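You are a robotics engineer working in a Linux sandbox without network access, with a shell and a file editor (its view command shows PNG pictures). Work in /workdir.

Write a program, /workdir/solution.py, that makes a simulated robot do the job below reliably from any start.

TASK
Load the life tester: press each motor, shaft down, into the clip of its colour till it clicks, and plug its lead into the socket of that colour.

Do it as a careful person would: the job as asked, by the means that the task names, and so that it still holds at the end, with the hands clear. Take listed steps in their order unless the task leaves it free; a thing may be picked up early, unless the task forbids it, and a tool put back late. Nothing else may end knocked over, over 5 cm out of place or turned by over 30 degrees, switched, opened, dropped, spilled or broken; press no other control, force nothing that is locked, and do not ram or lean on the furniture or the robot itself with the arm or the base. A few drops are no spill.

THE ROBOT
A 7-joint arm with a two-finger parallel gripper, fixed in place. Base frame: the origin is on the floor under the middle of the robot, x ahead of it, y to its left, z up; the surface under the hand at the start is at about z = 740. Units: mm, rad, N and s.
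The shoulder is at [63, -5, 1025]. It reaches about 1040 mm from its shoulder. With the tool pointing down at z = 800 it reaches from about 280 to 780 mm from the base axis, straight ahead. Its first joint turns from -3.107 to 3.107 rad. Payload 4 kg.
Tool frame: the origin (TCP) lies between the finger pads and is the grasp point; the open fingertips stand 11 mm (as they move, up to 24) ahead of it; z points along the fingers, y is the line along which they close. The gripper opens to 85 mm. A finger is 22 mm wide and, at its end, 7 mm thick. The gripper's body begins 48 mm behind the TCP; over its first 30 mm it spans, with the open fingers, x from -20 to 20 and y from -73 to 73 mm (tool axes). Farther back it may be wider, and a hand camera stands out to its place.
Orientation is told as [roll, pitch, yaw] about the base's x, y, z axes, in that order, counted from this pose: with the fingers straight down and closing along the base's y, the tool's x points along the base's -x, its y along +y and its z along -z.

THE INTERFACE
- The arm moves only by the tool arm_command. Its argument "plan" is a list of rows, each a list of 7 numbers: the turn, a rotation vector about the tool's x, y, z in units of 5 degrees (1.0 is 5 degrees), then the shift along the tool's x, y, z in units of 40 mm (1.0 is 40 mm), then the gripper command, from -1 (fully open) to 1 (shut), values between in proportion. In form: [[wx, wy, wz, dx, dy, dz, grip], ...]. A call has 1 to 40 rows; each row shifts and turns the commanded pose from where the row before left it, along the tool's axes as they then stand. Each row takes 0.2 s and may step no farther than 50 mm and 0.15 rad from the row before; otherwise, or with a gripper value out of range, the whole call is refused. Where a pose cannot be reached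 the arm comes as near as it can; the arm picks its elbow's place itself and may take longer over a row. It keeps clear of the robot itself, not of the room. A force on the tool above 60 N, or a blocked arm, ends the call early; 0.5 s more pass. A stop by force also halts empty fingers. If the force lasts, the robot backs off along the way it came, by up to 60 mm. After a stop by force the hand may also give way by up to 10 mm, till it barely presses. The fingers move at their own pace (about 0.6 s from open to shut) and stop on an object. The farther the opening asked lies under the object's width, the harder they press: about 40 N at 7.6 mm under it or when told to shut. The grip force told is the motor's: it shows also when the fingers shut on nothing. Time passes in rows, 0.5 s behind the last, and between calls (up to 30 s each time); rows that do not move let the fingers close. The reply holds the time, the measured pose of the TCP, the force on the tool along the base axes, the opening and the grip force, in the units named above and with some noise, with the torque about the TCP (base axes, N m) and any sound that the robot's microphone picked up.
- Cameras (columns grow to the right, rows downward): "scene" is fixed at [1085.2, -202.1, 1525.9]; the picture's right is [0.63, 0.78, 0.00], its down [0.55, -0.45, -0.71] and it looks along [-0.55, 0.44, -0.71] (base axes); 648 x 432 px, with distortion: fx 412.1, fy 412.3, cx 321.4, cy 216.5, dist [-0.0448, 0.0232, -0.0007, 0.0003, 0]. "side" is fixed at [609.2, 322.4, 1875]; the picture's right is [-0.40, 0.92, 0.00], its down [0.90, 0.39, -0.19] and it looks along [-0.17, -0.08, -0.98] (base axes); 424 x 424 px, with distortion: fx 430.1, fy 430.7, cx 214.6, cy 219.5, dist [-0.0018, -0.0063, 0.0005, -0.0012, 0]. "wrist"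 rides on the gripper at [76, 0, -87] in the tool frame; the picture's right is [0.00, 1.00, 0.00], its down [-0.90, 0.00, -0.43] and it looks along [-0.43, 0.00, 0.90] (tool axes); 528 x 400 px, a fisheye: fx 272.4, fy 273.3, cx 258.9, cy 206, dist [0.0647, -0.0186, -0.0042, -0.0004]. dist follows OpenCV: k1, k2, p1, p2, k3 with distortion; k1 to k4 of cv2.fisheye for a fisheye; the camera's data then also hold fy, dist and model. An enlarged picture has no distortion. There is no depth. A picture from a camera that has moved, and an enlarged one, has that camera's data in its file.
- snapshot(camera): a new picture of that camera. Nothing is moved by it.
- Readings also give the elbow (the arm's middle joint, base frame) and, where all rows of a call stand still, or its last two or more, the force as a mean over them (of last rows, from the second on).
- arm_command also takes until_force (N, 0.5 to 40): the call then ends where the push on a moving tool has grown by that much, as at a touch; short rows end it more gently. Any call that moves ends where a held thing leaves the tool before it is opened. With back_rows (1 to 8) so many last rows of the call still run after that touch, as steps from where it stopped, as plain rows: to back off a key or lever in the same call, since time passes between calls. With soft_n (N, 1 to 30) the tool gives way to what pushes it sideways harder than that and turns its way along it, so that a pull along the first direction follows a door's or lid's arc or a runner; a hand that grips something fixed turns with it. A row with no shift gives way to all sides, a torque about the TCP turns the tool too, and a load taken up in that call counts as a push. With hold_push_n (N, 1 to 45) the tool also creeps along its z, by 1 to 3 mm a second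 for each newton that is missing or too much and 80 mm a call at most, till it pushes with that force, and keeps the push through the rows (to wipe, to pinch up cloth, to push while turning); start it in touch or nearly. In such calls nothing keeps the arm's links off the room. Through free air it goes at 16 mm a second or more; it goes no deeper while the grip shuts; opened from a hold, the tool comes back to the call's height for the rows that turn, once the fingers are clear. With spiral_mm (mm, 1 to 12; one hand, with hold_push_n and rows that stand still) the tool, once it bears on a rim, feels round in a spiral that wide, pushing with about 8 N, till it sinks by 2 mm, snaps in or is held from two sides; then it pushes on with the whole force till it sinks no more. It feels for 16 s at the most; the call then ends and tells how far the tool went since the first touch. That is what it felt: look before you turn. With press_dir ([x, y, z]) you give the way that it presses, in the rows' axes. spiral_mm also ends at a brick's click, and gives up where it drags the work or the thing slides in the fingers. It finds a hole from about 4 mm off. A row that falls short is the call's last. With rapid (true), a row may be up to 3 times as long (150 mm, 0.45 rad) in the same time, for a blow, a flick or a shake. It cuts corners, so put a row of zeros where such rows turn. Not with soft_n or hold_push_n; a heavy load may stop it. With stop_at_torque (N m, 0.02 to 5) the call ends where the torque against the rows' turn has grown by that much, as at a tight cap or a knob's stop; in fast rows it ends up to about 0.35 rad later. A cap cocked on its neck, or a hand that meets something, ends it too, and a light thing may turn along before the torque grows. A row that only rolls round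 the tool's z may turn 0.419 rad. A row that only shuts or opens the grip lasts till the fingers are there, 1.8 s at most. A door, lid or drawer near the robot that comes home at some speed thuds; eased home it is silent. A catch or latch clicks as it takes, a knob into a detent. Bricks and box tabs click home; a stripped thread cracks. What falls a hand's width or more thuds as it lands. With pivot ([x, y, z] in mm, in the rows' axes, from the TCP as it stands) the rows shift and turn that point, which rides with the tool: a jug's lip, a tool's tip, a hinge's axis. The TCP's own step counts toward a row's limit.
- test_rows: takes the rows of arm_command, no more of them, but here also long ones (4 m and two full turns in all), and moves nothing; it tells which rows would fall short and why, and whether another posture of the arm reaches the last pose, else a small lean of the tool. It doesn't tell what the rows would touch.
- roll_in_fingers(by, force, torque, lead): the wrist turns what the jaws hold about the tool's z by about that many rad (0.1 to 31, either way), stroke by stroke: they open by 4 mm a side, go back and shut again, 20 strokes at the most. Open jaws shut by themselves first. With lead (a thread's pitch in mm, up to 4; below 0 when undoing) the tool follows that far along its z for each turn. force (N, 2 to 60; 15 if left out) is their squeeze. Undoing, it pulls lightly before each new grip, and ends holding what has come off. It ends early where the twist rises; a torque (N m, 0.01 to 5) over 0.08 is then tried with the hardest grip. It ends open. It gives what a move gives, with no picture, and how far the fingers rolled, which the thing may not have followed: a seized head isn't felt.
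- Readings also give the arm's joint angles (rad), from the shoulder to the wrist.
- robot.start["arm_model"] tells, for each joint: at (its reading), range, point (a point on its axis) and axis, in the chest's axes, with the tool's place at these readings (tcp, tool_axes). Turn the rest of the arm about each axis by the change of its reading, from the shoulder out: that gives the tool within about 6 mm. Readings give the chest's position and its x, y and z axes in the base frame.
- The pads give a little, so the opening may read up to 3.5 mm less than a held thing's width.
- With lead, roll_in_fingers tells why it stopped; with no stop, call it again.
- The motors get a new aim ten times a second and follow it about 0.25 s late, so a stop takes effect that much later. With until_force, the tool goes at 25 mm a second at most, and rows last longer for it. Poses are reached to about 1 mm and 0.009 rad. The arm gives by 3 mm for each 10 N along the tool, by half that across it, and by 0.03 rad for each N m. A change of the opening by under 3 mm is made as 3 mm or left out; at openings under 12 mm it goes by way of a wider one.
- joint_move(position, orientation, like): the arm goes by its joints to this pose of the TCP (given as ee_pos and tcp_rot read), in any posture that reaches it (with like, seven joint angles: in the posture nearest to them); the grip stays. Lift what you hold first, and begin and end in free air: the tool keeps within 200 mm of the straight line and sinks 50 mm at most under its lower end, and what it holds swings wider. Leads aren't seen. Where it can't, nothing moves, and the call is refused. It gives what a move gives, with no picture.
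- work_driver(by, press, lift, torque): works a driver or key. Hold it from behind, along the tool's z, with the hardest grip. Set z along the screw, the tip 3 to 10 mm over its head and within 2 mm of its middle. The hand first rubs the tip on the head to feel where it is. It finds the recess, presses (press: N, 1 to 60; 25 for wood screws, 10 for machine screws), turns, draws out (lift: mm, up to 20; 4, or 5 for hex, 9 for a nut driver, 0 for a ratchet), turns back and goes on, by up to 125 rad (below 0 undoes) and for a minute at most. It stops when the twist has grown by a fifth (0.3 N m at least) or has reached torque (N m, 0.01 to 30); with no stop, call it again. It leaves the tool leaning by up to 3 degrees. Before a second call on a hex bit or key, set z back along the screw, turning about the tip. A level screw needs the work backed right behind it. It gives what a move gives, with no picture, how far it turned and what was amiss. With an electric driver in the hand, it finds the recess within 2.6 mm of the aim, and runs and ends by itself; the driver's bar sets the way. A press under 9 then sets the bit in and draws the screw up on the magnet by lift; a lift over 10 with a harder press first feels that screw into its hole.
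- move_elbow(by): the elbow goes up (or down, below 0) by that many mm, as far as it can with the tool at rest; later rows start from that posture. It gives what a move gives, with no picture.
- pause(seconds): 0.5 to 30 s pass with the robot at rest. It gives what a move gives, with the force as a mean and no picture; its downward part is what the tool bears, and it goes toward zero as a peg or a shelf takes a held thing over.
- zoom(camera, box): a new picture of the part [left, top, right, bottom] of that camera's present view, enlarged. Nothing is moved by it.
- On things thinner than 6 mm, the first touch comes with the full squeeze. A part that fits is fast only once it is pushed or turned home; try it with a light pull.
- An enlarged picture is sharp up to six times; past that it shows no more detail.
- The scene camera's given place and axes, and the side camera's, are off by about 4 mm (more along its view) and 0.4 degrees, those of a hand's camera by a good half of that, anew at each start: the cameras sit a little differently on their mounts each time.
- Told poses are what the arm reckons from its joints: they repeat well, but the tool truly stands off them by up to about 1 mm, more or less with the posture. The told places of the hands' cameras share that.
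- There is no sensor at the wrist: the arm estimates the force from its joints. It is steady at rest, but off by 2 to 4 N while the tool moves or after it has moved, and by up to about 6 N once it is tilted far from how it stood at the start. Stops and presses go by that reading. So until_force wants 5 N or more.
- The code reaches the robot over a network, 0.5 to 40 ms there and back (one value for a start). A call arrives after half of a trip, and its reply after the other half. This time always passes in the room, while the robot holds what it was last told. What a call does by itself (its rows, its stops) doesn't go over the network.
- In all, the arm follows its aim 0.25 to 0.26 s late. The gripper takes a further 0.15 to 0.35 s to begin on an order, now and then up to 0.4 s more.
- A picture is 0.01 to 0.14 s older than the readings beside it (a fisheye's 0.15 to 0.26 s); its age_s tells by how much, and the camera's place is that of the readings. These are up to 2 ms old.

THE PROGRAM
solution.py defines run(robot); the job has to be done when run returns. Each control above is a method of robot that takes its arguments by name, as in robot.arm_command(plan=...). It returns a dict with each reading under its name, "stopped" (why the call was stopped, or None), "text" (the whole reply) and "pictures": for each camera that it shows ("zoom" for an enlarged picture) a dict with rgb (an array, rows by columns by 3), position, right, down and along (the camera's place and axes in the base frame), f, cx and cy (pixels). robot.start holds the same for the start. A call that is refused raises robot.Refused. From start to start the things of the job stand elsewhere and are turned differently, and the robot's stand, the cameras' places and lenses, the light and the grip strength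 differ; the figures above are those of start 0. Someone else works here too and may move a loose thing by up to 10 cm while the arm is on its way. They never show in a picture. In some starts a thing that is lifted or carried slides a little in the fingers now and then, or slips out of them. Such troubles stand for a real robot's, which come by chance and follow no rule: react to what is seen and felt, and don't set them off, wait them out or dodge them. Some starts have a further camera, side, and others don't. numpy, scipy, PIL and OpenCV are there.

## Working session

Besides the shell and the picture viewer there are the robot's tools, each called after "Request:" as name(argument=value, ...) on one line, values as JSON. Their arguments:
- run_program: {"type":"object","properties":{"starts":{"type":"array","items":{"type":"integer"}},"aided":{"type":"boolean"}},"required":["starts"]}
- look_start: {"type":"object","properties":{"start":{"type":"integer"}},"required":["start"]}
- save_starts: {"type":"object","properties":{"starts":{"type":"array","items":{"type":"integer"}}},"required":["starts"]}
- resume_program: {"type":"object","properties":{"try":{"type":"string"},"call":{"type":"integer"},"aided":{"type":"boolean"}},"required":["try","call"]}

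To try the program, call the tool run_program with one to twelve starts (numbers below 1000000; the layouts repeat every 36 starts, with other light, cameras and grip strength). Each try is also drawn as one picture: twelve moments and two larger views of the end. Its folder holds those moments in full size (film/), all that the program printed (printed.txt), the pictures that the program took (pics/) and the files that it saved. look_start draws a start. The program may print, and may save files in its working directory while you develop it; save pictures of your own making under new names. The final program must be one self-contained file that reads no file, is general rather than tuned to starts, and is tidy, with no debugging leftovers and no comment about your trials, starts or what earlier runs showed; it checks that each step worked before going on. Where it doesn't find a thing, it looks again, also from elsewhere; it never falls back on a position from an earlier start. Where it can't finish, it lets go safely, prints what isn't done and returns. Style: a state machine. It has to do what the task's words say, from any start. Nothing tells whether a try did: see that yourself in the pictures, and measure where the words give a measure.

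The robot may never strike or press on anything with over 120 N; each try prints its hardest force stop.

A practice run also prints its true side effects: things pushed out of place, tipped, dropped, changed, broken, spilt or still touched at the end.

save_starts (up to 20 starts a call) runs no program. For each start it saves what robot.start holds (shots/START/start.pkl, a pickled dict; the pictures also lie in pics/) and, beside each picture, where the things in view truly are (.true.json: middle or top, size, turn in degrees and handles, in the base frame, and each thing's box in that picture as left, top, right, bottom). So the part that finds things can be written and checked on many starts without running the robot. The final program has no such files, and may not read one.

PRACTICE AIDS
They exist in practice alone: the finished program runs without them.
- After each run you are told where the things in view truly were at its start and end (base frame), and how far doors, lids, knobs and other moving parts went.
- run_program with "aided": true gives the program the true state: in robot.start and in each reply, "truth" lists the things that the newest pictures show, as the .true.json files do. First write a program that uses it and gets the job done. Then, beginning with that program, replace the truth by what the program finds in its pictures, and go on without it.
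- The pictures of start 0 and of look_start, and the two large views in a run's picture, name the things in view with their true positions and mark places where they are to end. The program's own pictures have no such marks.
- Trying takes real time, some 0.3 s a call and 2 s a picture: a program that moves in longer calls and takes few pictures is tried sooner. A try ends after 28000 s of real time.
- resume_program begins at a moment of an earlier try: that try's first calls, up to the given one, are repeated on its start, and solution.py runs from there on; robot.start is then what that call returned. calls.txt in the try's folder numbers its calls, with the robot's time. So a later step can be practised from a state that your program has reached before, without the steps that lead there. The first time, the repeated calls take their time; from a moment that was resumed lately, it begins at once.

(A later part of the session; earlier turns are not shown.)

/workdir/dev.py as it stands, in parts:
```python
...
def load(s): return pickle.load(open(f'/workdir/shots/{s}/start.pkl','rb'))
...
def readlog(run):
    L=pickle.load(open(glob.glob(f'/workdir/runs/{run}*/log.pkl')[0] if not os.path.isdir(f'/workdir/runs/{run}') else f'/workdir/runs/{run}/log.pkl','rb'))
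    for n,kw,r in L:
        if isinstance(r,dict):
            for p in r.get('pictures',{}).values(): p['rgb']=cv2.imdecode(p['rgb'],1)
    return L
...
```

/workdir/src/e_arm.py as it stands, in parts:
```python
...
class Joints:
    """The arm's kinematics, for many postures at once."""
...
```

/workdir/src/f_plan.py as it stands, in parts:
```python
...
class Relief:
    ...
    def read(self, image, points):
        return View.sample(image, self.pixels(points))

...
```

View /workdir/runs/027_start10/film.png

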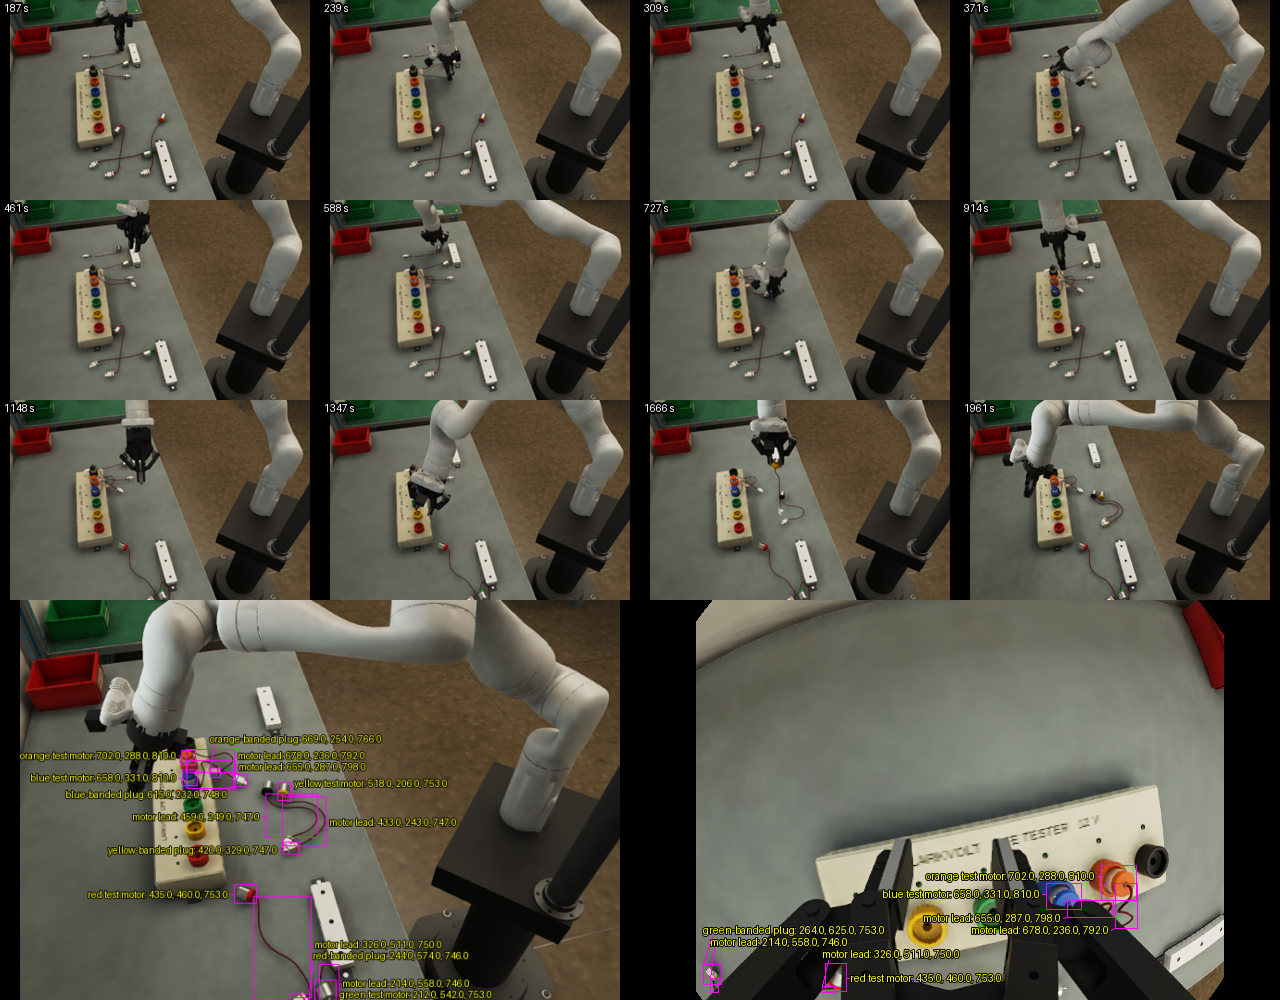

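```bash
cd /workdir && python - <<'EOF'
exec(open('dev.py').read())
J=Joints(load(0)); print(J.low,J.high)
for run in ('027','024_start2','024_start10','024_start0','024_start3'):
    L=readlog(run); last=None; prev=False; n=0
    for k,(nm,kw,r) in enumerate(L):
        if isinstance(r,dict) and 'joint angles' in r: last=r
        if nm=='joint_move':
            n+=1
            if isinstance(r,str):
                if not prev and (run!='027' or k<12 or k>245): print(run,k,'from',np.round(last['ee_pos']),np.array(last['joint angles']),'\n      to',np.round(kw['position']),np.array(kw['like']))
                prev=True
            else:
                d=np.abs(np.array(r['joint angles'])-kw['like']).max()
                if d>0.5: print(run,k,'OTHER POSTURE',np.array(r['joint angles']),np.array(kw['like']))
                prev=False
    print(run,n,'moves')
EOF
```

```text
[-3.05 -2.2  -3.05  0.03 -3.05 -2.04 -3.05] [3.05 2.2  3.05 2.53 3.05 2.04 3.05]
027 1 OTHER POSTURE [ 0.2   0.17 -0.27  2.33 -0.6   0.11  0.59] [-0.27  0.25 -0.83  2.31  0.79  0.13  2.1 ]
027 4 from [424. 210. 929.] [ 0.2   0.17 -0.27  2.33 -0.6   0.11  0.59] 
      to [357. 378. 930.] [ 0.84  0.4  -0.42  1.96  0.95  0.74  1.76]
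027 6 OTHER POSTURE [-1.39 -0.62 -1.36  2.05 -1.11  1.2  -1.1 ] [ 0.28  0.08 -0.36  2.06 -0.27  0.58  0.92]
027 7 from [ 370.  290. 1000.] [-1.39 -0.62 -1.36  2.05 -1.11  1.2  -1.1 ] 
      to [ 337.  303. 1000.] [ 0.37  0.12 -0.48  1.96  0.05  0.77  1.29]
027 10 OTHER POSTURE [-0.79  0.37 -1.88  1.98  0.35  0.95  1.94] [-0.86 -0.35 -1.17  1.99 -0.66  1.15 -0.34]
027 11 from [ 287.  272. 1044.] [-0.79  0.37 -1.88  1.98  0.35  0.95  1.94] 
      to [ 283.  242. 1044.] [-0.33 -0.07 -0.97  1.92 -0.2   1.1   0.43]
027 12 OTHER POSTURE [ 0.34  0.5  -0.72  1.78  0.62  0.78  0.57] [ 1.66  0.7   1.32  1.83 -0.9   0.96 -1.5 ]
027 15 OTHER POSTURE [ 0.24  0.58  0.31  1.58 -0.72  0.96  0.7 ] [-0.61  0.99 -1.35  1.55  0.8   0.99  2.41]
027 18 OTHER POSTURE [ 0.88  1.11  1.04  0.53 -0.83  1.66  0.15] [ 0.56  1.09 -0.55  0.47  0.57  1.62  2.65]
027 21 OTHER POSTURE [ 1.47  1.11  1.25  0.9  -0.72  1.42  0.14] [ 0.93  0.95 -0.43  0.85  0.72  1.41  2.36]
027 24 OTHER POSTURE [ 0.39  1.01  0.6   0.71 -0.81  1.45  0.37] [-0.06  1.25 -1.46  0.66  1.07  1.52  2.62]
027 27 OTHER POSTURE [ 1.07  0.94  0.9   1.1  -0.79  0.95  0.35] [ 0.46  0.9  -0.56  1.05  0.71  0.93  2.41]
027 30 OTHER POSTURE [ 2.47 -0.95  1.91  1.59  0.36  1.04  1.08] [ 0.67  0.95  1.31  1.59 -1.27  1.81 -1.08]
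027 33 OTHER POSTURE [-0.35  1.11 -1.28  1.21  0.55  1.17  0.99] [ 0.64  0.97  1.11  1.26 -1.34  1.69 -1.34]
027 36 OTHER POSTURE [ 2.76 -0.57  2.05  2.02 -2.81 -0.46 -2.07] [ 1.17  0.51  1.03  2.01 -1.17  0.98 -0.99]
027 39 OTHER POSTURE [-0.3   1.15 -1.3   1.07  0.56  1.29  0.98] [ 0.57  0.99  1.05  1.11 -1.31  1.74 -1.46]
027 42 OTHER POSTURE [ 0.46  0.92  0.65  0.86 -0.65  1.58  0.26] [-0.03  0.99 -0.77  0.81  0.45  1.52  2.62]
027 45 OTHER POSTURE [ 0.63  1.16 -0.42  0.26  0.5   1.73  0.94] [ 0.8   1.19  1.11  0.27 -0.91  1.8  -2.26]
027 48 OTHER POSTURE [ 0.52  0.66 -0.52  1.46 -2.62 -0.77 -2.47] [ 1.44  0.84  1.16  1.51 -1.    1.02 -1.63]
027 51 OTHER POSTURE [ 0.85  1.1   1.27  0.84 -1.01  1.45  0.22] [ 0.3   0.97 -0.57  0.79  0.62  1.31  2.45]
027 54 OTHER POSTURE [ 1.04  1.25  1.28  0.35 -0.83  1.5  -0.13] [ 0.85  1.19 -0.25  0.3   0.64  1.48  2.5 ]
027 57 OTHER POSTURE [ 1.89  1.16  1.7   1.77 -0.83  1.12 -0.78] [1.13 0.51 0.05 1.75 0.67 0.98 0.75]
027 60 OTHER POSTURE [ 1.65  1.25  1.71  1.43 -0.98  1.26 -0.79] [1.04 0.67 0.06 1.41 0.61 1.02 0.97]
027 63 OTHER POSTURE [ 1.61  1.24  1.53  0.92 -0.77  1.71 -0.92] [ 1.05  0.97 -0.4   0.88  0.73  1.68  1.18]
027 66 OTHER POSTURE [ 1.35  0.81  1.41  1.84 -1.06  0.88 -0.4 ] [ 0.45  0.44 -0.1   1.81  0.46  0.55  1.17]
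027 69 OTHER POSTURE [ 0.72  1.13  0.85  0.39 -0.82  1.72 -0.97] [ 0.49  1.14 -0.62  0.35  0.52  1.67  1.65]
027 72 OTHER POSTURE [ 1.12  1.09  1.1   0.62 -0.88  1.65  0.29] [ 0.66  1.11 -0.95  0.57  0.89  1.64  2.63]
027 75 OTHER POSTURE [ 0.75  1.03  1.16  0.96 -1.1   1.41 -0.61] [ 0.21  0.87 -0.34  0.94  0.2   1.11  1.69]
027 78 OTHER POSTURE [ 0.59  1.01  0.5   0.73 -0.82  1.26  0.46] [ 0.15  1.27 -1.46  0.69  1.1   1.34  2.69]
027 81 OTHER POSTURE [ 1.54  0.64  1.01  1.63 -0.7   0.99  0.48] [ 0.73  0.5  -0.28  1.59  0.22  0.84  2.61]
027 85 OTHER POSTURE [ 1.57  0.76  1.28  1.37 -0.77  1.54 -0.91] [ 1.02  0.5   0.16  1.34 -0.14  1.29  1.48]
027 86 OTHER POSTURE [-1.56 -0.74 -1.66  1.29 -0.87  1.51  0.56] [ 0.49  0.47 -0.71  1.3   0.38  1.25  2.52]
027 95 OTHER POSTURE [ 0.36  0.55 -0.95  1.29  0.24  1.38  1.  ] [ 1.59  0.62  1.3   1.34 -0.82  1.67 -1.56]
027 98 OTHER POSTURE [ 1.31  0.95  1.23  0.54 -1.01  1.7   0.19] [ 0.91  0.9  -0.6   0.49  0.52  1.59  2.66]
027 101 OTHER POSTURE [-1.8  -0.85 -1.23  1.58 -1.01  1.67  0.86] [-0.06  0.25 -0.7   1.58  0.22  1.14  2.63]
027 104 OTHER POSTURE [ 1.46  0.94  1.33  1.03 -1.15  1.22  0.46] [ 0.72  0.78 -0.61  0.98  0.61  0.99  2.5 ]
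027 107 OTHER POSTURE [ 0.83  1.01  1.21  0.45 -1.08  1.54  0.18] [ 0.46  1.02 -0.95  0.41  0.9   1.48  2.65]
027 110 OTHER POSTURE [ 0.38  0.77  1.03  0.9  -0.74  1.51  0.36] [-0.38  0.84 -1.1   0.86  0.83  1.53  2.51]
027 113 OTHER POSTURE [ 0.64  0.84  1.1   1.06 -0.96  1.11  0.47] [-0.08  0.76 -0.64  1.02  0.59  0.96  2.55]
027 116 OTHER POSTURE [ 0.75  0.87  0.94  1.19 -1.08  0.74  0.61] [ 0.14  0.77 -0.36  1.15  0.52  0.55  2.51]
027 119 OTHER POSTURE [-0.61  1.1  -1.14  1.05  0.41  1.36  1.06] [ 0.22  1.03  1.07  1.1  -1.27  1.82 -1.46]
027 122 OTHER POSTURE [ 0.79  1.15  1.59  1.17 -1.2   1.75 -1.84] [ 0.33  0.74  0.17  1.14 -0.12  1.26  0.45]
027 130 OTHER POSTURE [-0.05  0.62 -0.88  1.19  0.47  1.53  1.23] [ 1.04  0.76  1.39  1.24 -0.74  1.69 -1.25]
027 137 OTHER POSTURE [-0.04  0.76 -1.06  1.52  0.51  1.09  0.75] [ 1.21  0.76  1.2   1.57 -0.95  1.4  -1.47]
027 140 OTHER POSTURE [-1.57 -0.9  -1.24  1.49 -1.07  1.72  0.8 ] [ 0.29  0.33 -0.71  1.49  0.29  1.18  2.56]
027 143 OTHER POSTURE [-0.41  0.82 -1.07  1.42  0.55  1.15  0.78] [ 0.75  0.8   1.17  1.46 -0.97  1.44 -1.48]
027 146 OTHER POSTURE [ 0.95  1.05  1.47  1.28 -1.04  1.63 -2.14] [ 0.5   0.68  0.25  1.26 -0.16  1.22  0.18]
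027 157 OTHER POSTURE [ 1.21  0.85  1.23  1.45 -0.63  1.23 -0.78] [ 0.24  0.67 -0.61  1.4   0.65  1.23  1.13]
027 160 OTHER POSTURE [ 0.96  1.06  1.51  1.33 -1.06  1.64 -2.12] [ 0.49  0.66  0.26  1.32 -0.17  1.19  0.17]
027 168 OTHER POSTURE [ 1.32  0.7   1.28  1.26 -0.66  1.62 -1.26] [ 0.28  0.58 -0.76  1.21  0.39  1.49  0.81]
027 175 OTHER POSTURE [ 0.63  0.73  0.95  1.44 -0.72  1.07  0.51] [-0.28  0.7  -0.71  1.39  0.56  1.    2.47]
027 178 OTHER POSTURE [ 0.46  1.08  1.18  0.81 -0.96  1.65 -1.59] [-0.09  1.   -0.66  0.76  0.54  1.5   0.67]
027 186 OTHER POSTURE [ 0.19  0.66 -1.01  1.21  0.55  1.55  0.95] [ 1.34  0.75  1.39  1.26 -0.74  1.68 -1.46]
027 193 OTHER POSTURE [-1.93 -0.48 -2.01  1.91 -0.65  0.87  0.6 ] [-0.13  0.37 -0.76  1.91  0.44  0.76  2.42]
027 196 OTHER POSTURE [ 1.62 -1.01  1.42  2.22  0.64  0.9   0.99] [ 0.4   0.46  1.25  2.22 -0.92  1.35 -0.52]
027 199 OTHER POSTURE [ 0.34  0.15  0.4   2.24 -0.87  0.62  1.04] [-1.02  0.47 -1.33  2.2   0.35  0.42  2.7 ]
027 202 OTHER POSTURE [-0.42  0.66 -1.    1.64  0.39  1.01  0.86] [ 0.93  0.71  1.24  1.69 -0.93  1.37 -1.38]
027 205 OTHER POSTURE [-0.04  0.22  0.1   2.07 -0.43  0.91  0.58] [-1.08  0.81 -1.58  2.04  0.66  1.01  2.28]
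027 208 OTHER POSTURE [-2.37 -0.75 -1.97  1.62 -0.96  1.44  0.87] [-0.45  0.7  -1.    1.62  0.35  1.02  2.6 ]
027 211 OTHER POSTURE [ 2.09 -0.85  1.66  2.1   0.38  0.86  1.1 ] [ 0.84  0.83  1.56  2.1  -1.05  1.77 -0.57]
027 214 OTHER POSTURE [ 2.42 -0.88  1.75  1.94  0.46  0.79  1.02] [ 0.86  0.61  1.08  1.94 -1.11  1.39 -0.91]
027 217 OTHER POSTURE [ 1.44  0.81  1.37  1.64 -0.65  1.19 -0.71] [ 0.28  0.56 -0.64  1.6   0.62  1.15  1.05]
027 220 OTHER POSTURE [ 1.73  0.96  1.84  2.08 -0.8   1.19 -1.67] [ 0.68  0.24 -0.08  2.05  0.44  0.89 -0.2 ]
027 224 OTHER POSTURE [ 1.75  1.27  1.99  1.91 -0.34  1.76 -2.37] [ 1.48  0.42  0.74  1.9   0.13  1.58 -0.68]
027 226 OTHER POSTURE [ 1.66  1.63  1.97  1.94 -0.27  1.63 -2.58] [ 1.42  0.73  0.76  1.93  0.29  1.6  -0.99]
027 229 OTHER POSTURE [ 1.55  1.64  1.95  1.96 -0.27  1.59 -2.57] [ 1.32  0.74  0.77  1.95  0.32  1.58 -0.96]
027 231 OTHER POSTURE [ 1.52  1.63  1.95  1.97 -0.27  1.57 -2.56] [ 1.27  0.73  0.76  1.96  0.32  1.57 -0.95]
027 234 OTHER POSTURE [ 0.46  0.73 -0.45  1.76  0.59  1.95  1.19] [ 1.36  0.89  1.01  1.8   0.23  1.57 -1.37]
027 236 OTHER POSTURE [ 1.72  0.89  1.38  1.69 -0.09  1.53 -1.44] [ 0.77  0.54 -0.3   1.65  0.51  1.73  0.51]
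027 240 OTHER POSTURE [ 1.37  1.08  2.    2.25 -1.26  1.26 -0.01] [0.43 0.17 0.07 2.22 0.54 0.42 1.02]
027 243 OTHER POSTURE [ 1.79  0.8   1.52  2.04  2.3  -0.72  2.48] [0.95 0.34 0.11 2.01 0.68 0.61 0.76]
027 246 OTHER POSTURE [ 1.9   0.83  1.07  1.57 -0.15  1.07 -1.34] [ 1.01  0.68 -0.48  1.53  0.85  1.36  0.69]
027 249 OTHER POSTURE [ 1.53  0.61  0.99  1.66 -0.67  0.96  0.47] [ 0.72  0.49 -0.28  1.62  0.22  0.82  2.61]
027 252 from [391. 419. 943.] [ 1.53  0.61  0.99  1.66 -0.67  0.96  0.47] 
      to [410. 456. 957.] [1.4  0.53 0.24 1.75 0.86 0.69 1.18]
027 253 OTHER POSTURE [ 1.85  0.92  1.64  1.58 -0.71  1.27 -1.3 ] [1.49 0.47 0.64 1.57 0.13 1.04 0.86]
027 254 from [402. 367. 999.] [ 1.85  0.92  1.64  1.58 -0.71  1.27 -1.3 ] 
      to [410. 456. 957.] [1.4  0.53 0.24 1.75 0.86 0.69 1.18]
027 255 OTHER POSTURE [ 1.78  1.2   1.86  1.58 -0.73  1.39 -2.13] [ 1.64  0.64  0.98  1.57  0.12  1.13 -0.02]
027 256 from [ 432.  299. 1000.] [ 1.78  1.2   1.86  1.58 -0.73  1.39 -2.13] 
      to [410. 456. 957.] [1.4  0.53 0.24 1.75 0.86 0.69 1.18]
027 258 OTHER POSTURE [ 0.16  0.89 -1.13  1.34  0.64  1.21  0.69] [ 1.26  0.83  1.14  1.39 -0.98  1.45 -1.57]
027 261 from [445. 407. 942.] [ 0.16  0.89 -1.13  1.34  0.64  1.21  0.69] 
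      to [410. 455. 961.] [ 1.22  0.55 -0.13  1.83  1.32  0.9   0.74]
027 262 OTHER POSTURE [ 1.75  0.79  1.33  1.47 -0.52  1.1  -0.94] [ 0.65  0.6  -0.71  1.42  0.85  1.26  0.91]
027 263 from [ 427.  421. 1000.] [ 1.75  0.79  1.33  1.47 -0.52  1.1  -0.94] 
      to [410. 455. 961.] [ 1.22  0.55 -0.13  1.83  1.32  0.9   0.74]
027 264 OTHER POSTURE [ 1.84  1.13  1.73  1.57 -0.6   1.26 -2.01] [ 1.49  0.58  0.61  1.55  0.41  1.16 -0.02]
027 265 from [ 433.  318. 1000.] [ 1.84  1.13  1.73  1.57 -0.6   1.26 -2.01] 
      to [410. 455. 961.] [ 1.22  0.55 -0.13  1.83  1.32  0.9   0.74]
027 267 OTHER POSTURE [ 1.63  0.86  1.11  1.29 -0.57  1.27 -0.9 ] [ 0.8   0.74 -0.59  1.26  0.66  1.29  1.13]
027 270 from [378. 474. 942.] [ 1.63  0.86  1.11  1.3  -0.57  1.27 -0.9 ] 
      to [412. 457. 951.] [1.2  0.53 0.06 1.63 0.64 0.77 1.46]
027 271 OTHER POSTURE [ 1.72  0.95  1.5   1.34 -0.64  1.4  -2.03] [1.41 0.61 0.61 1.32 0.06 1.23 0.32]
027 272 from [414. 405. 999.] [ 1.72  0.95  1.5   1.34 -0.64  1.4  -2.03] 
      to [412. 457. 951.] [1.2  0.53 0.06 1.63 0.64 0.77 1.46]
027 273 OTHER POSTURE [ 1.67  1.05  1.65  1.37 -0.67  1.46 -2.57] [ 1.46  0.66  0.81  1.37  0.03  1.26 -0.25]
027 274 from [ 442.  344. 1000.] [ 1.67  1.05  1.65  1.37 -0.67  1.46 -2.57] 
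      to [412. 457. 951.] [1.2  0.53 0.06 1.63 0.64 0.77 1.46]
027 276 OTHER POSTURE [ 0.32  0.16 -0.13  2.33 -0.71  0.13  0.7 ] [-0.27  0.25 -0.83  2.31  0.79  0.13  2.1 ]
027 279 from [424. 209. 930.] [ 0.32  0.16 -0.13  2.33 -0.71  0.13  0.7 ] 
      to [357. 378. 930.] [ 0.84  0.4  -0.42  1.96  0.95  0.74  1.76]
027 281 OTHER POSTURE [-1.39 -0.62 -1.36  2.04 -1.12  1.22 -1.11] [ 0.4   0.07 -0.23  2.06 -0.31  0.6   0.95]
027 282 from [ 366.  293. 1000.] [-1.39 -0.62 -1.36  2.04 -1.12  1.22 -1.11] 
      to [ 333.  302. 1000.] [ 0.47  0.11 -0.37  1.95  0.02  0.79  1.31]
027 285 OTHER POSTURE [-0.77  0.38 -1.88  1.98  0.36  0.96  1.93] [-0.86 -0.35 -1.17  1.98 -0.66  1.16 -0.34]
027 286 from [ 284.  272. 1045.] [-0.77  0.38 -1.88  1.98  0.36  0.96  1.93] 
      to [ 282.  241. 1045.] [-0.33 -0.07 -0.97  1.92 -0.2   1.11  0.43]
027 287 OTHER POSTURE [ 0.5   0.44 -0.48  1.79 -2.69 -0.71 -2.43] [ 1.66  0.7   1.32  1.83 -0.9   0.96 -1.5 ]
027 290 OTHER POSTURE [ 0.24  0.57  0.31  1.59 -0.73  0.96  0.71] [-0.61  0.99 -1.35  1.55  0.8   0.99  2.41]
027 293 OTHER POSTURE [ 0.87  1.12  1.06  0.51 -0.85  1.67  0.14] [ 0.56  1.09 -0.55  0.47  0.57  1.62  2.65]
027 296 OTHER POSTURE [ 1.47  1.11  1.25  0.9  -0.71  1.41  0.14] [ 0.93  0.95 -0.43  0.85  0.72  1.41  2.36]
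027 299 OTHER POSTURE [ 0.39  1.02  0.62  0.7  -0.83  1.47  0.37] [-0.06  1.25 -1.46  0.66  1.07  1.52  2.62]
027 302 OTHER POSTURE [ 1.07  0.94  0.9   1.09 -0.78  0.96  0.35] [ 0.46  0.9  -0.56  1.05  0.71  0.93  2.41]
027 124 moves
024_start2 28 from [147. 565. 943.] [ 1.42  0.55 -0.02  1.49  0.05  0.87 -0.14] 
      to [153. 599. 957.] [ 1.92  0.48  0.5   1.88  0.37  0.17 -0.78]
024_start2 30 from [ 167.  586. 1000.] [ 1.63  0.43  0.19  1.58  0.2   0.7  -0.42] 
      to [153. 599. 957.] [ 1.92  0.48  0.5   1.88  0.37  0.17 -0.78]
024_start2 252 from [ 329.  506. 1100.] [1.25 0.39 0.07 1.28 0.21 1.16 2.47] 
      to [ 302.  417. 1052.] [ 0.67  0.33 -0.18  1.53 -0.34  1.18 -1.79]
024_start2 153 moves
024_start10 496 from [ 291.  567. 1100.] [ 1.71  0.55  1.    1.22 -0.63  1.24 -2.68] 
      to [ 477.  261. 1049.] [0.91 0.47 0.19 1.32 0.32 1.41 1.41]
024_start10 138 moves
024_start0 202 from [ 694.  -29. 1040.] [0.18 0.66 0.14 1.01 0.26 1.28 2.06] 
      to [ 457.  323. 1049.] [ 0.33  0.49 -0.19  1.28 -0.3   1.38 -1.52]
024_start0 617 from [ 388.  599. 1100.] [ 1.13  0.68  0.36  0.8  -0.43  1.36 -2.58] 
      to [ 415.  322. 1049.] [1.09 0.44 0.18 1.36 0.31 1.41 1.38]
024_start0 986 from [550. 168. 930.] [ 0.29  0.36  0.18  2.21 -1.92  0.38  1.92] 
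      to [508. 207. 930.] [ 0.04  0.33 -0.31  2.29  0.57 -0.23 -0.54]
024_start0 176 moves
024_start3 636 from [ 639.  322. 1099.] [ 0.82  0.78 -0.02  0.77  0.74  1.52 -1.49] 
      to [ 436.  419. 1107.] [ 0.32  0.67 -0.32  0.99 -0.54  1.58  1.68]
024_start3 136 moves
```

```bash
cd /workdir && wc -l src/*.py && cat build.sh && cat src/a_base.py src/e_arm.py
```

```text
   84 src/a_base.py
  158 src/b_shapes.py
  205 src/c_view.py
  181 src/d_find.py
  239 src/e_arm.py
  344 src/f_plan.py
  579 src/g_job.py
   39 src/z_log.py
 1829 total
#!/bin/bash
# build.sh dev [FORCING dict] | final
cd /workdir
if [ "$1" = final ]; then cat src/[a-y]_*.py | grep -v '#dbg$' > solution.py; else cat src/[a-z]_*.py > solution.py; [ -n "$2" ] && echo "FORCING=$2" >> solution.py; fi
python -m py_compile solution.py && wc -l solution.py
"""Load the life tester: press each motor into the clip of its colour, then plug its lead in.

Units are mm, rad, N and s; colour hues are in degrees.
"""
import re
from collections import Counter, namedtuple
from functools import cache, cached_property
from itertools import combinations, islice, product

import cv2
import numpy as np
from scipy.optimize import linear_sum_assignment
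from scipy.spatial import ConvexHull
from scipy.spatial.transform import Rotation as Rot

UP = np.array([0.0, 0.0, 1.0])
BENCH = 740.0
# Each paint's hue, how far below and above that it may lie, and the saturation at which it counts as pale.
HUES = {"red": (0, 5, 8, 0.22), "orange": (16, 8, 11, 0.26), "yellow": (39, 11, 14, 0.3),
        "green": (132, 30, 30, 0.22), "blue": (225, 24, 24, 0.22)}
LEAD_HUE = (350, 14, 7, 0.22)
COLOURS = (*HUES, "black")


# ---------------------------------------------------------------- geometry

def unit(v):
    return np.asarray(v, float) / np.linalg.norm(v, axis=-1, keepdims=True)


def wrap(angle):
    return (angle + np.pi) % (2 * np.pi) - np.pi


def level(heading):
    return np.array([np.cos(heading), np.sin(heading), 0.0])


def heading_of(v):
    return np.arctan2(v[1], v[0])


def turn(rotvec):
    return Rot.from_rotvec(rotvec).as_matrix()


def ramp(x, zero, one):
    return np.clip((x - zero) / (one - zero), 0, 1)


def grid(xs, ys=(0,), zs=(0,)):
    return np.array(list(product(xs, ys, zs)), float)


class Pose:
    """A place and three axes (the columns of R)."""

    def __init__(self, p, R):
        self.p, self.R = np.array(p, float), np.array(R, float)

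    def __call__(self, local):
        return np.asarray(local, float) @ self.R.T + self.p

    def __mul__(self, other):
        return Pose(self(other.p), self.R @ other.R)

    def local(self, points):
        return (np.asarray(points, float) - self.p) @ self.R

    def inverse(self):
        return Pose(-self.p @ self.R, self.R.T)

    def nudged(self, x):
        """Shifted by x[:3] and turned by x[3:], both in its own axes."""
        return self * Pose(x[:3], turn(x[3:]))

    @property
    def heading(self):
        return heading_of(self.R[:, 0])


def upright(p, heading):
    return Pose(p, turn(UP * heading))


# ---------------------------------------------------------------- the arm

# A station is a pose of the tool as (x, y, z, heading, roll, tilt). The heading is that of the camera's
# side, and the tilt swings the fingers from straight down toward it. A path is a list of stations.
FLIP = np.diag([1.0, -1.0, -1.0])
TRAVEL_HEIGHT = 930.0
SPARE = 0.12


def axes_at(stations):
    return Rot.from_euler("ZXY", np.asarray(stations)[..., 3:] * [1, 1, -1]).as_matrix() @ FLIP


def pose_at(station):
    return Pose(station[:3], axes_at(station))


def station_of(pose, near=0.0):
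    heading, roll, pitch = Rot.from_matrix(pose.R @ FLIP).as_euler("ZXY")
    return np.array([*pose.p, near + wrap(heading - near), roll, -pitch])


def station_with(point, angles, held):
    """The station with these angles that brings a point of the tool's frame to this place."""
    station = np.array([0, 0, 0, *angles], float)
    station[:3] = point - axes_at(station) @ held
    return station


def shifted(station, by):
    return station + [*by, 0, 0, 0]


def drawn_back(station, by):
    return shifted(station, -by * axes_at(station)[:, 2])


def at_height(station, z):
    return shifted(station, UP * (z - station[2]))


def steps_between(a, b, step, angle):
    gap = np.abs(b - a)
    return max(1, int(np.ceil(max(np.linalg.norm(gap[..., :3], axis=-1).max() / step,
                                  np.linalg.norm(gap[..., 3:], axis=-1).max() / angle))))


def tool_in(reply):
    return Pose(reply["ee_pos"], Rot.from_euler("xyz", reply["tcp_rot"]).as_matrix() * [-1, 1, -1])


class Joints:
    """The arm's kinematics, for many postures at once."""

    def __init__(self, start):
        model, chest = start["arm_model"], Pose(start["chest position"], np.array(start["chest axes"]).T)
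        self.zero, (self.low, self.high) = np.array(model["at"]), np.array(model["range"]).T
        self.points, self.axes = chest(model["point"]), unit(np.array(model["axis"]) @ chest.R.T)
        self.tool = Pose(chest(model["tcp"]), tool_in(start).R)

    def forward(self, q):
        R, shift, points, axes = np.eye(3)[None], np.zeros((len(q), 3)), [], []
        for point, axis, angles in zip(self.points, self.axes, (q - self.zero).T):
            points.append(R @ point + shift)
            axes.append(R @ axis + 0 * shift)
            R = R @ turn(np.outer(angles, axis))
            shift = points[-1] - R @ point
        return R @ self.tool.p + shift, R @ self.tool.R, np.stack(points, 1), np.stack(axes, 1)

    def follow(self, q, stations, rounds):
        """The postures that the least joint motion leads to, and what each has to spare to its limits."""
        aim = axes_at(stations)
        for _ in range(rounds):
            p, R, points, axes = self.forward(q)
            miss = np.hstack([(stations[:, :3] - p) / 300, Rot.from_matrix(aim @ R.transpose(0, 2, 1)).as_rotvec()])
            Jt = np.concatenate([np.cross(axes, p[:, None] - points) / 300, axes], 2)
            move = (Jt @ np.linalg.solve(Jt.transpose(0, 2, 1) @ Jt + 1e-3 * np.eye(6), miss[..., None]))[..., 0]
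            q = np.clip(q + move / np.maximum(1, 2 * np.abs(move).max(1, keepdims=True)), self.low, self.high)
        off_base = (np.linalg.norm(points[:, 5, :2], axis=1) - 170) / 200
        spare = np.minimum(np.minimum(q - self.low, self.high - q).min(1), off_base)
        return q, spare - 30 * np.linalg.norm(miss, axis=1)

    def seeds(self, stations):
        bearing = np.arctan2(stations[:, 1], stations[:, 0] - self.points[1, 0])
        twist = wrap(stations[:, 3] - bearing)
        twists = [np.clip(twist, -2.8, 2.8), np.where(np.abs(twist) > 2, -np.sign(twist) * 2.8, twist)]
        return np.array([np.stack(np.broadcast_arrays(bearing + swing / 2, 0.8, swing, 1.3, -0.6 * swing, 1.1, roll), 1)
                         for swing in (0, -0.55, 0.55, -1.1, 1.1) for roll in twists])

    def rate(self, paths, posture=None):
        """For each path: the least that the joints have to spare, and the posture to begin in."""
        paths = np.array(paths)
        first = self.seeds(paths[:, 0]) if posture is None else np.tile(posture, (1, len(paths), 1))
        many = np.tile(paths, (len(first), 1, 1))
        first, spare = self.follow(first.reshape(-1, 7), many[:, 0], 20)
        q = first.copy()
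        for k in range(paths.shape[1] - 1):
            n = steps_between(paths[:, k], paths[:, k + 1], 100, 0.3)
            for share in np.arange(1, n + 1) / n:
                live = spare > -0.1
                if live.any():
                    q[live], now = self.follow(q[live], many[live, k] * (1 - share) + many[live, k + 1] * share, 4)
                    spare[live] = np.minimum(spare[live], now)
        spare, first = spare.reshape(-1, len(paths)), first.reshape(-1, len(paths), 7)
        best = (np.minimum(spare, 0.45) - 0.05 * np.abs(first[..., 2])).argmax(0), np.arange(len(paths))
        return spare[best], first[best]


class Arm:
    """Moves the robot, keeps its newest readings and takes its pictures."""

    def __init__(self, robot):
        self.robot, self.joints = robot, Joints(robot.start)
        self.wrist, self.camera = View(robot.start["pictures"]["wrist"]), CAMERA
        self.opening, self.heard, self.tints = OPEN, Counter(), []
        self.note(robot.start)
        self.aim = self.tool

    def note(self, reply):
        self.tool, self.posture = tool_in(reply), np.array(reply["joint angles"])
        self.width, self.force = reply["width"], np.array(reply.get("mean force", reply["ft_force"]))
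        text = reply.get("text", "")
        self.heard.update(re.findall("click|pop", " ".join(re.findall("heard:.*", text)).replace("snap", "click")))
        cut_short = bool(reply.get("stopped")) or "out of reach" in text
        if cut_short or "now the measured one" in text:
            self.aim = self.tool
        return not cut_short

    @property
    def clicked(self):
        return self.heard["click"] > 0

    def listen(self):
        """Forgets the clicks heard so far."""
        self.heard["click"] = 0

    def row(self, to):
        step = self.aim.inverse() * to
        self.aim = to
        turned = Rot.from_matrix(step.R).as_rotvec()
        return [*(turned / np.radians(5)).tolist(), *(step.p / 40).tolist(), 1 - 2 * self.opening / OPEN]

    def move(self, *path, step=40.0, angle=0.12, rest=0, **options):
        """Goes along the path and tells whether it came to its end."""
        stations = [station_of(self.aim, path[0][3])]
        for to in path:
            stations += list(np.linspace(stations[-1], to, steps_between(stations[-1], to, step, angle) + 1)[1:])
        stations = stations[1:] + stations[-1:] * rest
        for k in range(0, len(stations), 40):
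            if not self.note(self.robot.arm_command(plan=[self.row(pose_at(s)) for s in stations[k:k + 40]], **options)):
                return False
        return True

    def adjust(self, *path, **options):
        """A short move that also makes up for how far the tool now stands off its aim."""
        off = self.tool.inverse() * self.aim
        return self.move(*(station_of(pose_at(to) * off, path[0][3]) for to in path), rest=1, **options)

    def feel(self, way, spiral):
        """Feels round for a hole that lies along this way."""
        self.stay(3, hold_push_n=10, press_dir=(way @ self.aim.R).tolist(), spiral_mm=spiral)
        self.aim = self.tool

    def push(self, way, distance):
        """Pushes what is held along a way, harder and harder till it clicks, and eases off again."""
        self.move(shifted(self.station, way * (distance + 22)), step=2, until_force=34)
        dbg('  push', self.tool.p, self.force, self.clicked)  #dbg
        for _ in range(14):
            if self.clicked or -self.force @ way > 47 or not self.move(shifted(self.station, 3 * way), rest=1):
                break
        dbg('  push', self.tool.p, self.force, self.clicked)  #dbg
        for _ in range(4):
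            if -self.force @ way > 6:
                self.move(shifted(self.station, way * (self.force @ way) / 3.5), rest=1)
        dbg('  eased', self.tool.p, self.force, self.clicked)  #dbg

    def stay(self, rows=1, **options):
        return self.note(self.robot.arm_command(plan=[self.row(self.aim)] * rows, **options))

    def grip(self, opening):
        self.opening = opening
        self.stay()

    @property
    def station(self):
        return station_of(self.aim)

    def rise(self, z=TRAVEL_HEIGHT):
        return self.aim.p[2] > z - 2 or self.move(at_height(self.station, z), until_force=10)

    def travel(self, station, posture, splits=2):
        """Goes by the joints, high over the bench, and tells whether it got there."""
        pose = pose_at(station)
        try:
            reply = self.robot.joint_move(position=pose.p.tolist(), like=posture.tolist(),
                                          orientation=Rot.from_matrix(pose.R * [-1, 1, -1]).as_euler("xyz").tolist())
        except self.robot.Refused:
            between = (self.posture + posture)[None] / 2
            p, R, _, _ = self.joints.forward(between)
            halfway = at_height(station_of(Pose(p[0], R[0])), max(p[0, 2], TRAVEL_HEIGHT + 70))
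            between, _ = self.joints.follow(between, halfway[None], 10)
            return splits > 0 and self.travel(halfway, between[0], splits - 1) and self.travel(station, posture, splits - 1)
        self.aim = pose
        return self.note(reply)

    def go_over(self, station, posture):
        return self.rise() and self.travel(station, posture)

    def zoom(self, point, field, of_bench=False):
        """An enlarged picture of the hand's camera that spans about so many mm round a point."""
        self.wrist.pose = self.tool * Pose(self.camera, CAMERA_AXES)
        half = np.clip(self.wrist.focal[0] * np.arctan(field / 2 / np.linalg.norm(point - self.wrist.pose.p)), 40, 150)
        middle = np.clip(self.wrist.project(point), half, self.wrist.size - half)
        box = [int(v) for v in (*(middle - half), *(middle + half))]
        picture = self.robot.zoom(camera="wrist", box=box)["pictures"]["zoom"]
        if of_bench:
            self.tints.append(tint_of(picture))
        return View(picture, self.tool(self.camera), self.tool, self.width, np.median(self.tints, 0))

    def look(self, point, distance, field, side=0.0, lean=(0, 0, 0)):
        """A picture of a point from above, leaning about so, with the camera's side turned so far from outward."""
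        outward, options = heading_of(point), []
        for slant, off_axis, swing in product((0, 0.15, 0.3, 0.5, -0.15), (0.2, 0.42), (0, -1.2, 1.2, -2.3, 2.3)):
            ray = unit(level(outward) * np.tan(slant) + lean - UP)
            heading = outward + side + swing
            angles = (heading, np.arcsin(ray @ level(heading + np.pi / 2)),
                      np.arcsin(ray @ level(heading)) + 0.44 - off_axis)
            station = station_with(point - ray * distance, angles, self.camera)
            options.append((3 * abs(slant) + 0.15 * abs(swing) + 0.3 * off_axis,
                            at_height(station, max(station[2], TRAVEL_HEIGHT))))
        spare, postures = self.joints.rate([[station] for _, station in options])
        self.rise()
        for k in np.argsort([cost for cost, _ in options] + 20 * np.maximum(SPARE + 0.08 - spare, 0))[:3]:
            if self.travel(options[k][1], postures[k]):
                break
        self.stay()
        return self.zoom(point, field, of_bench=True)
```

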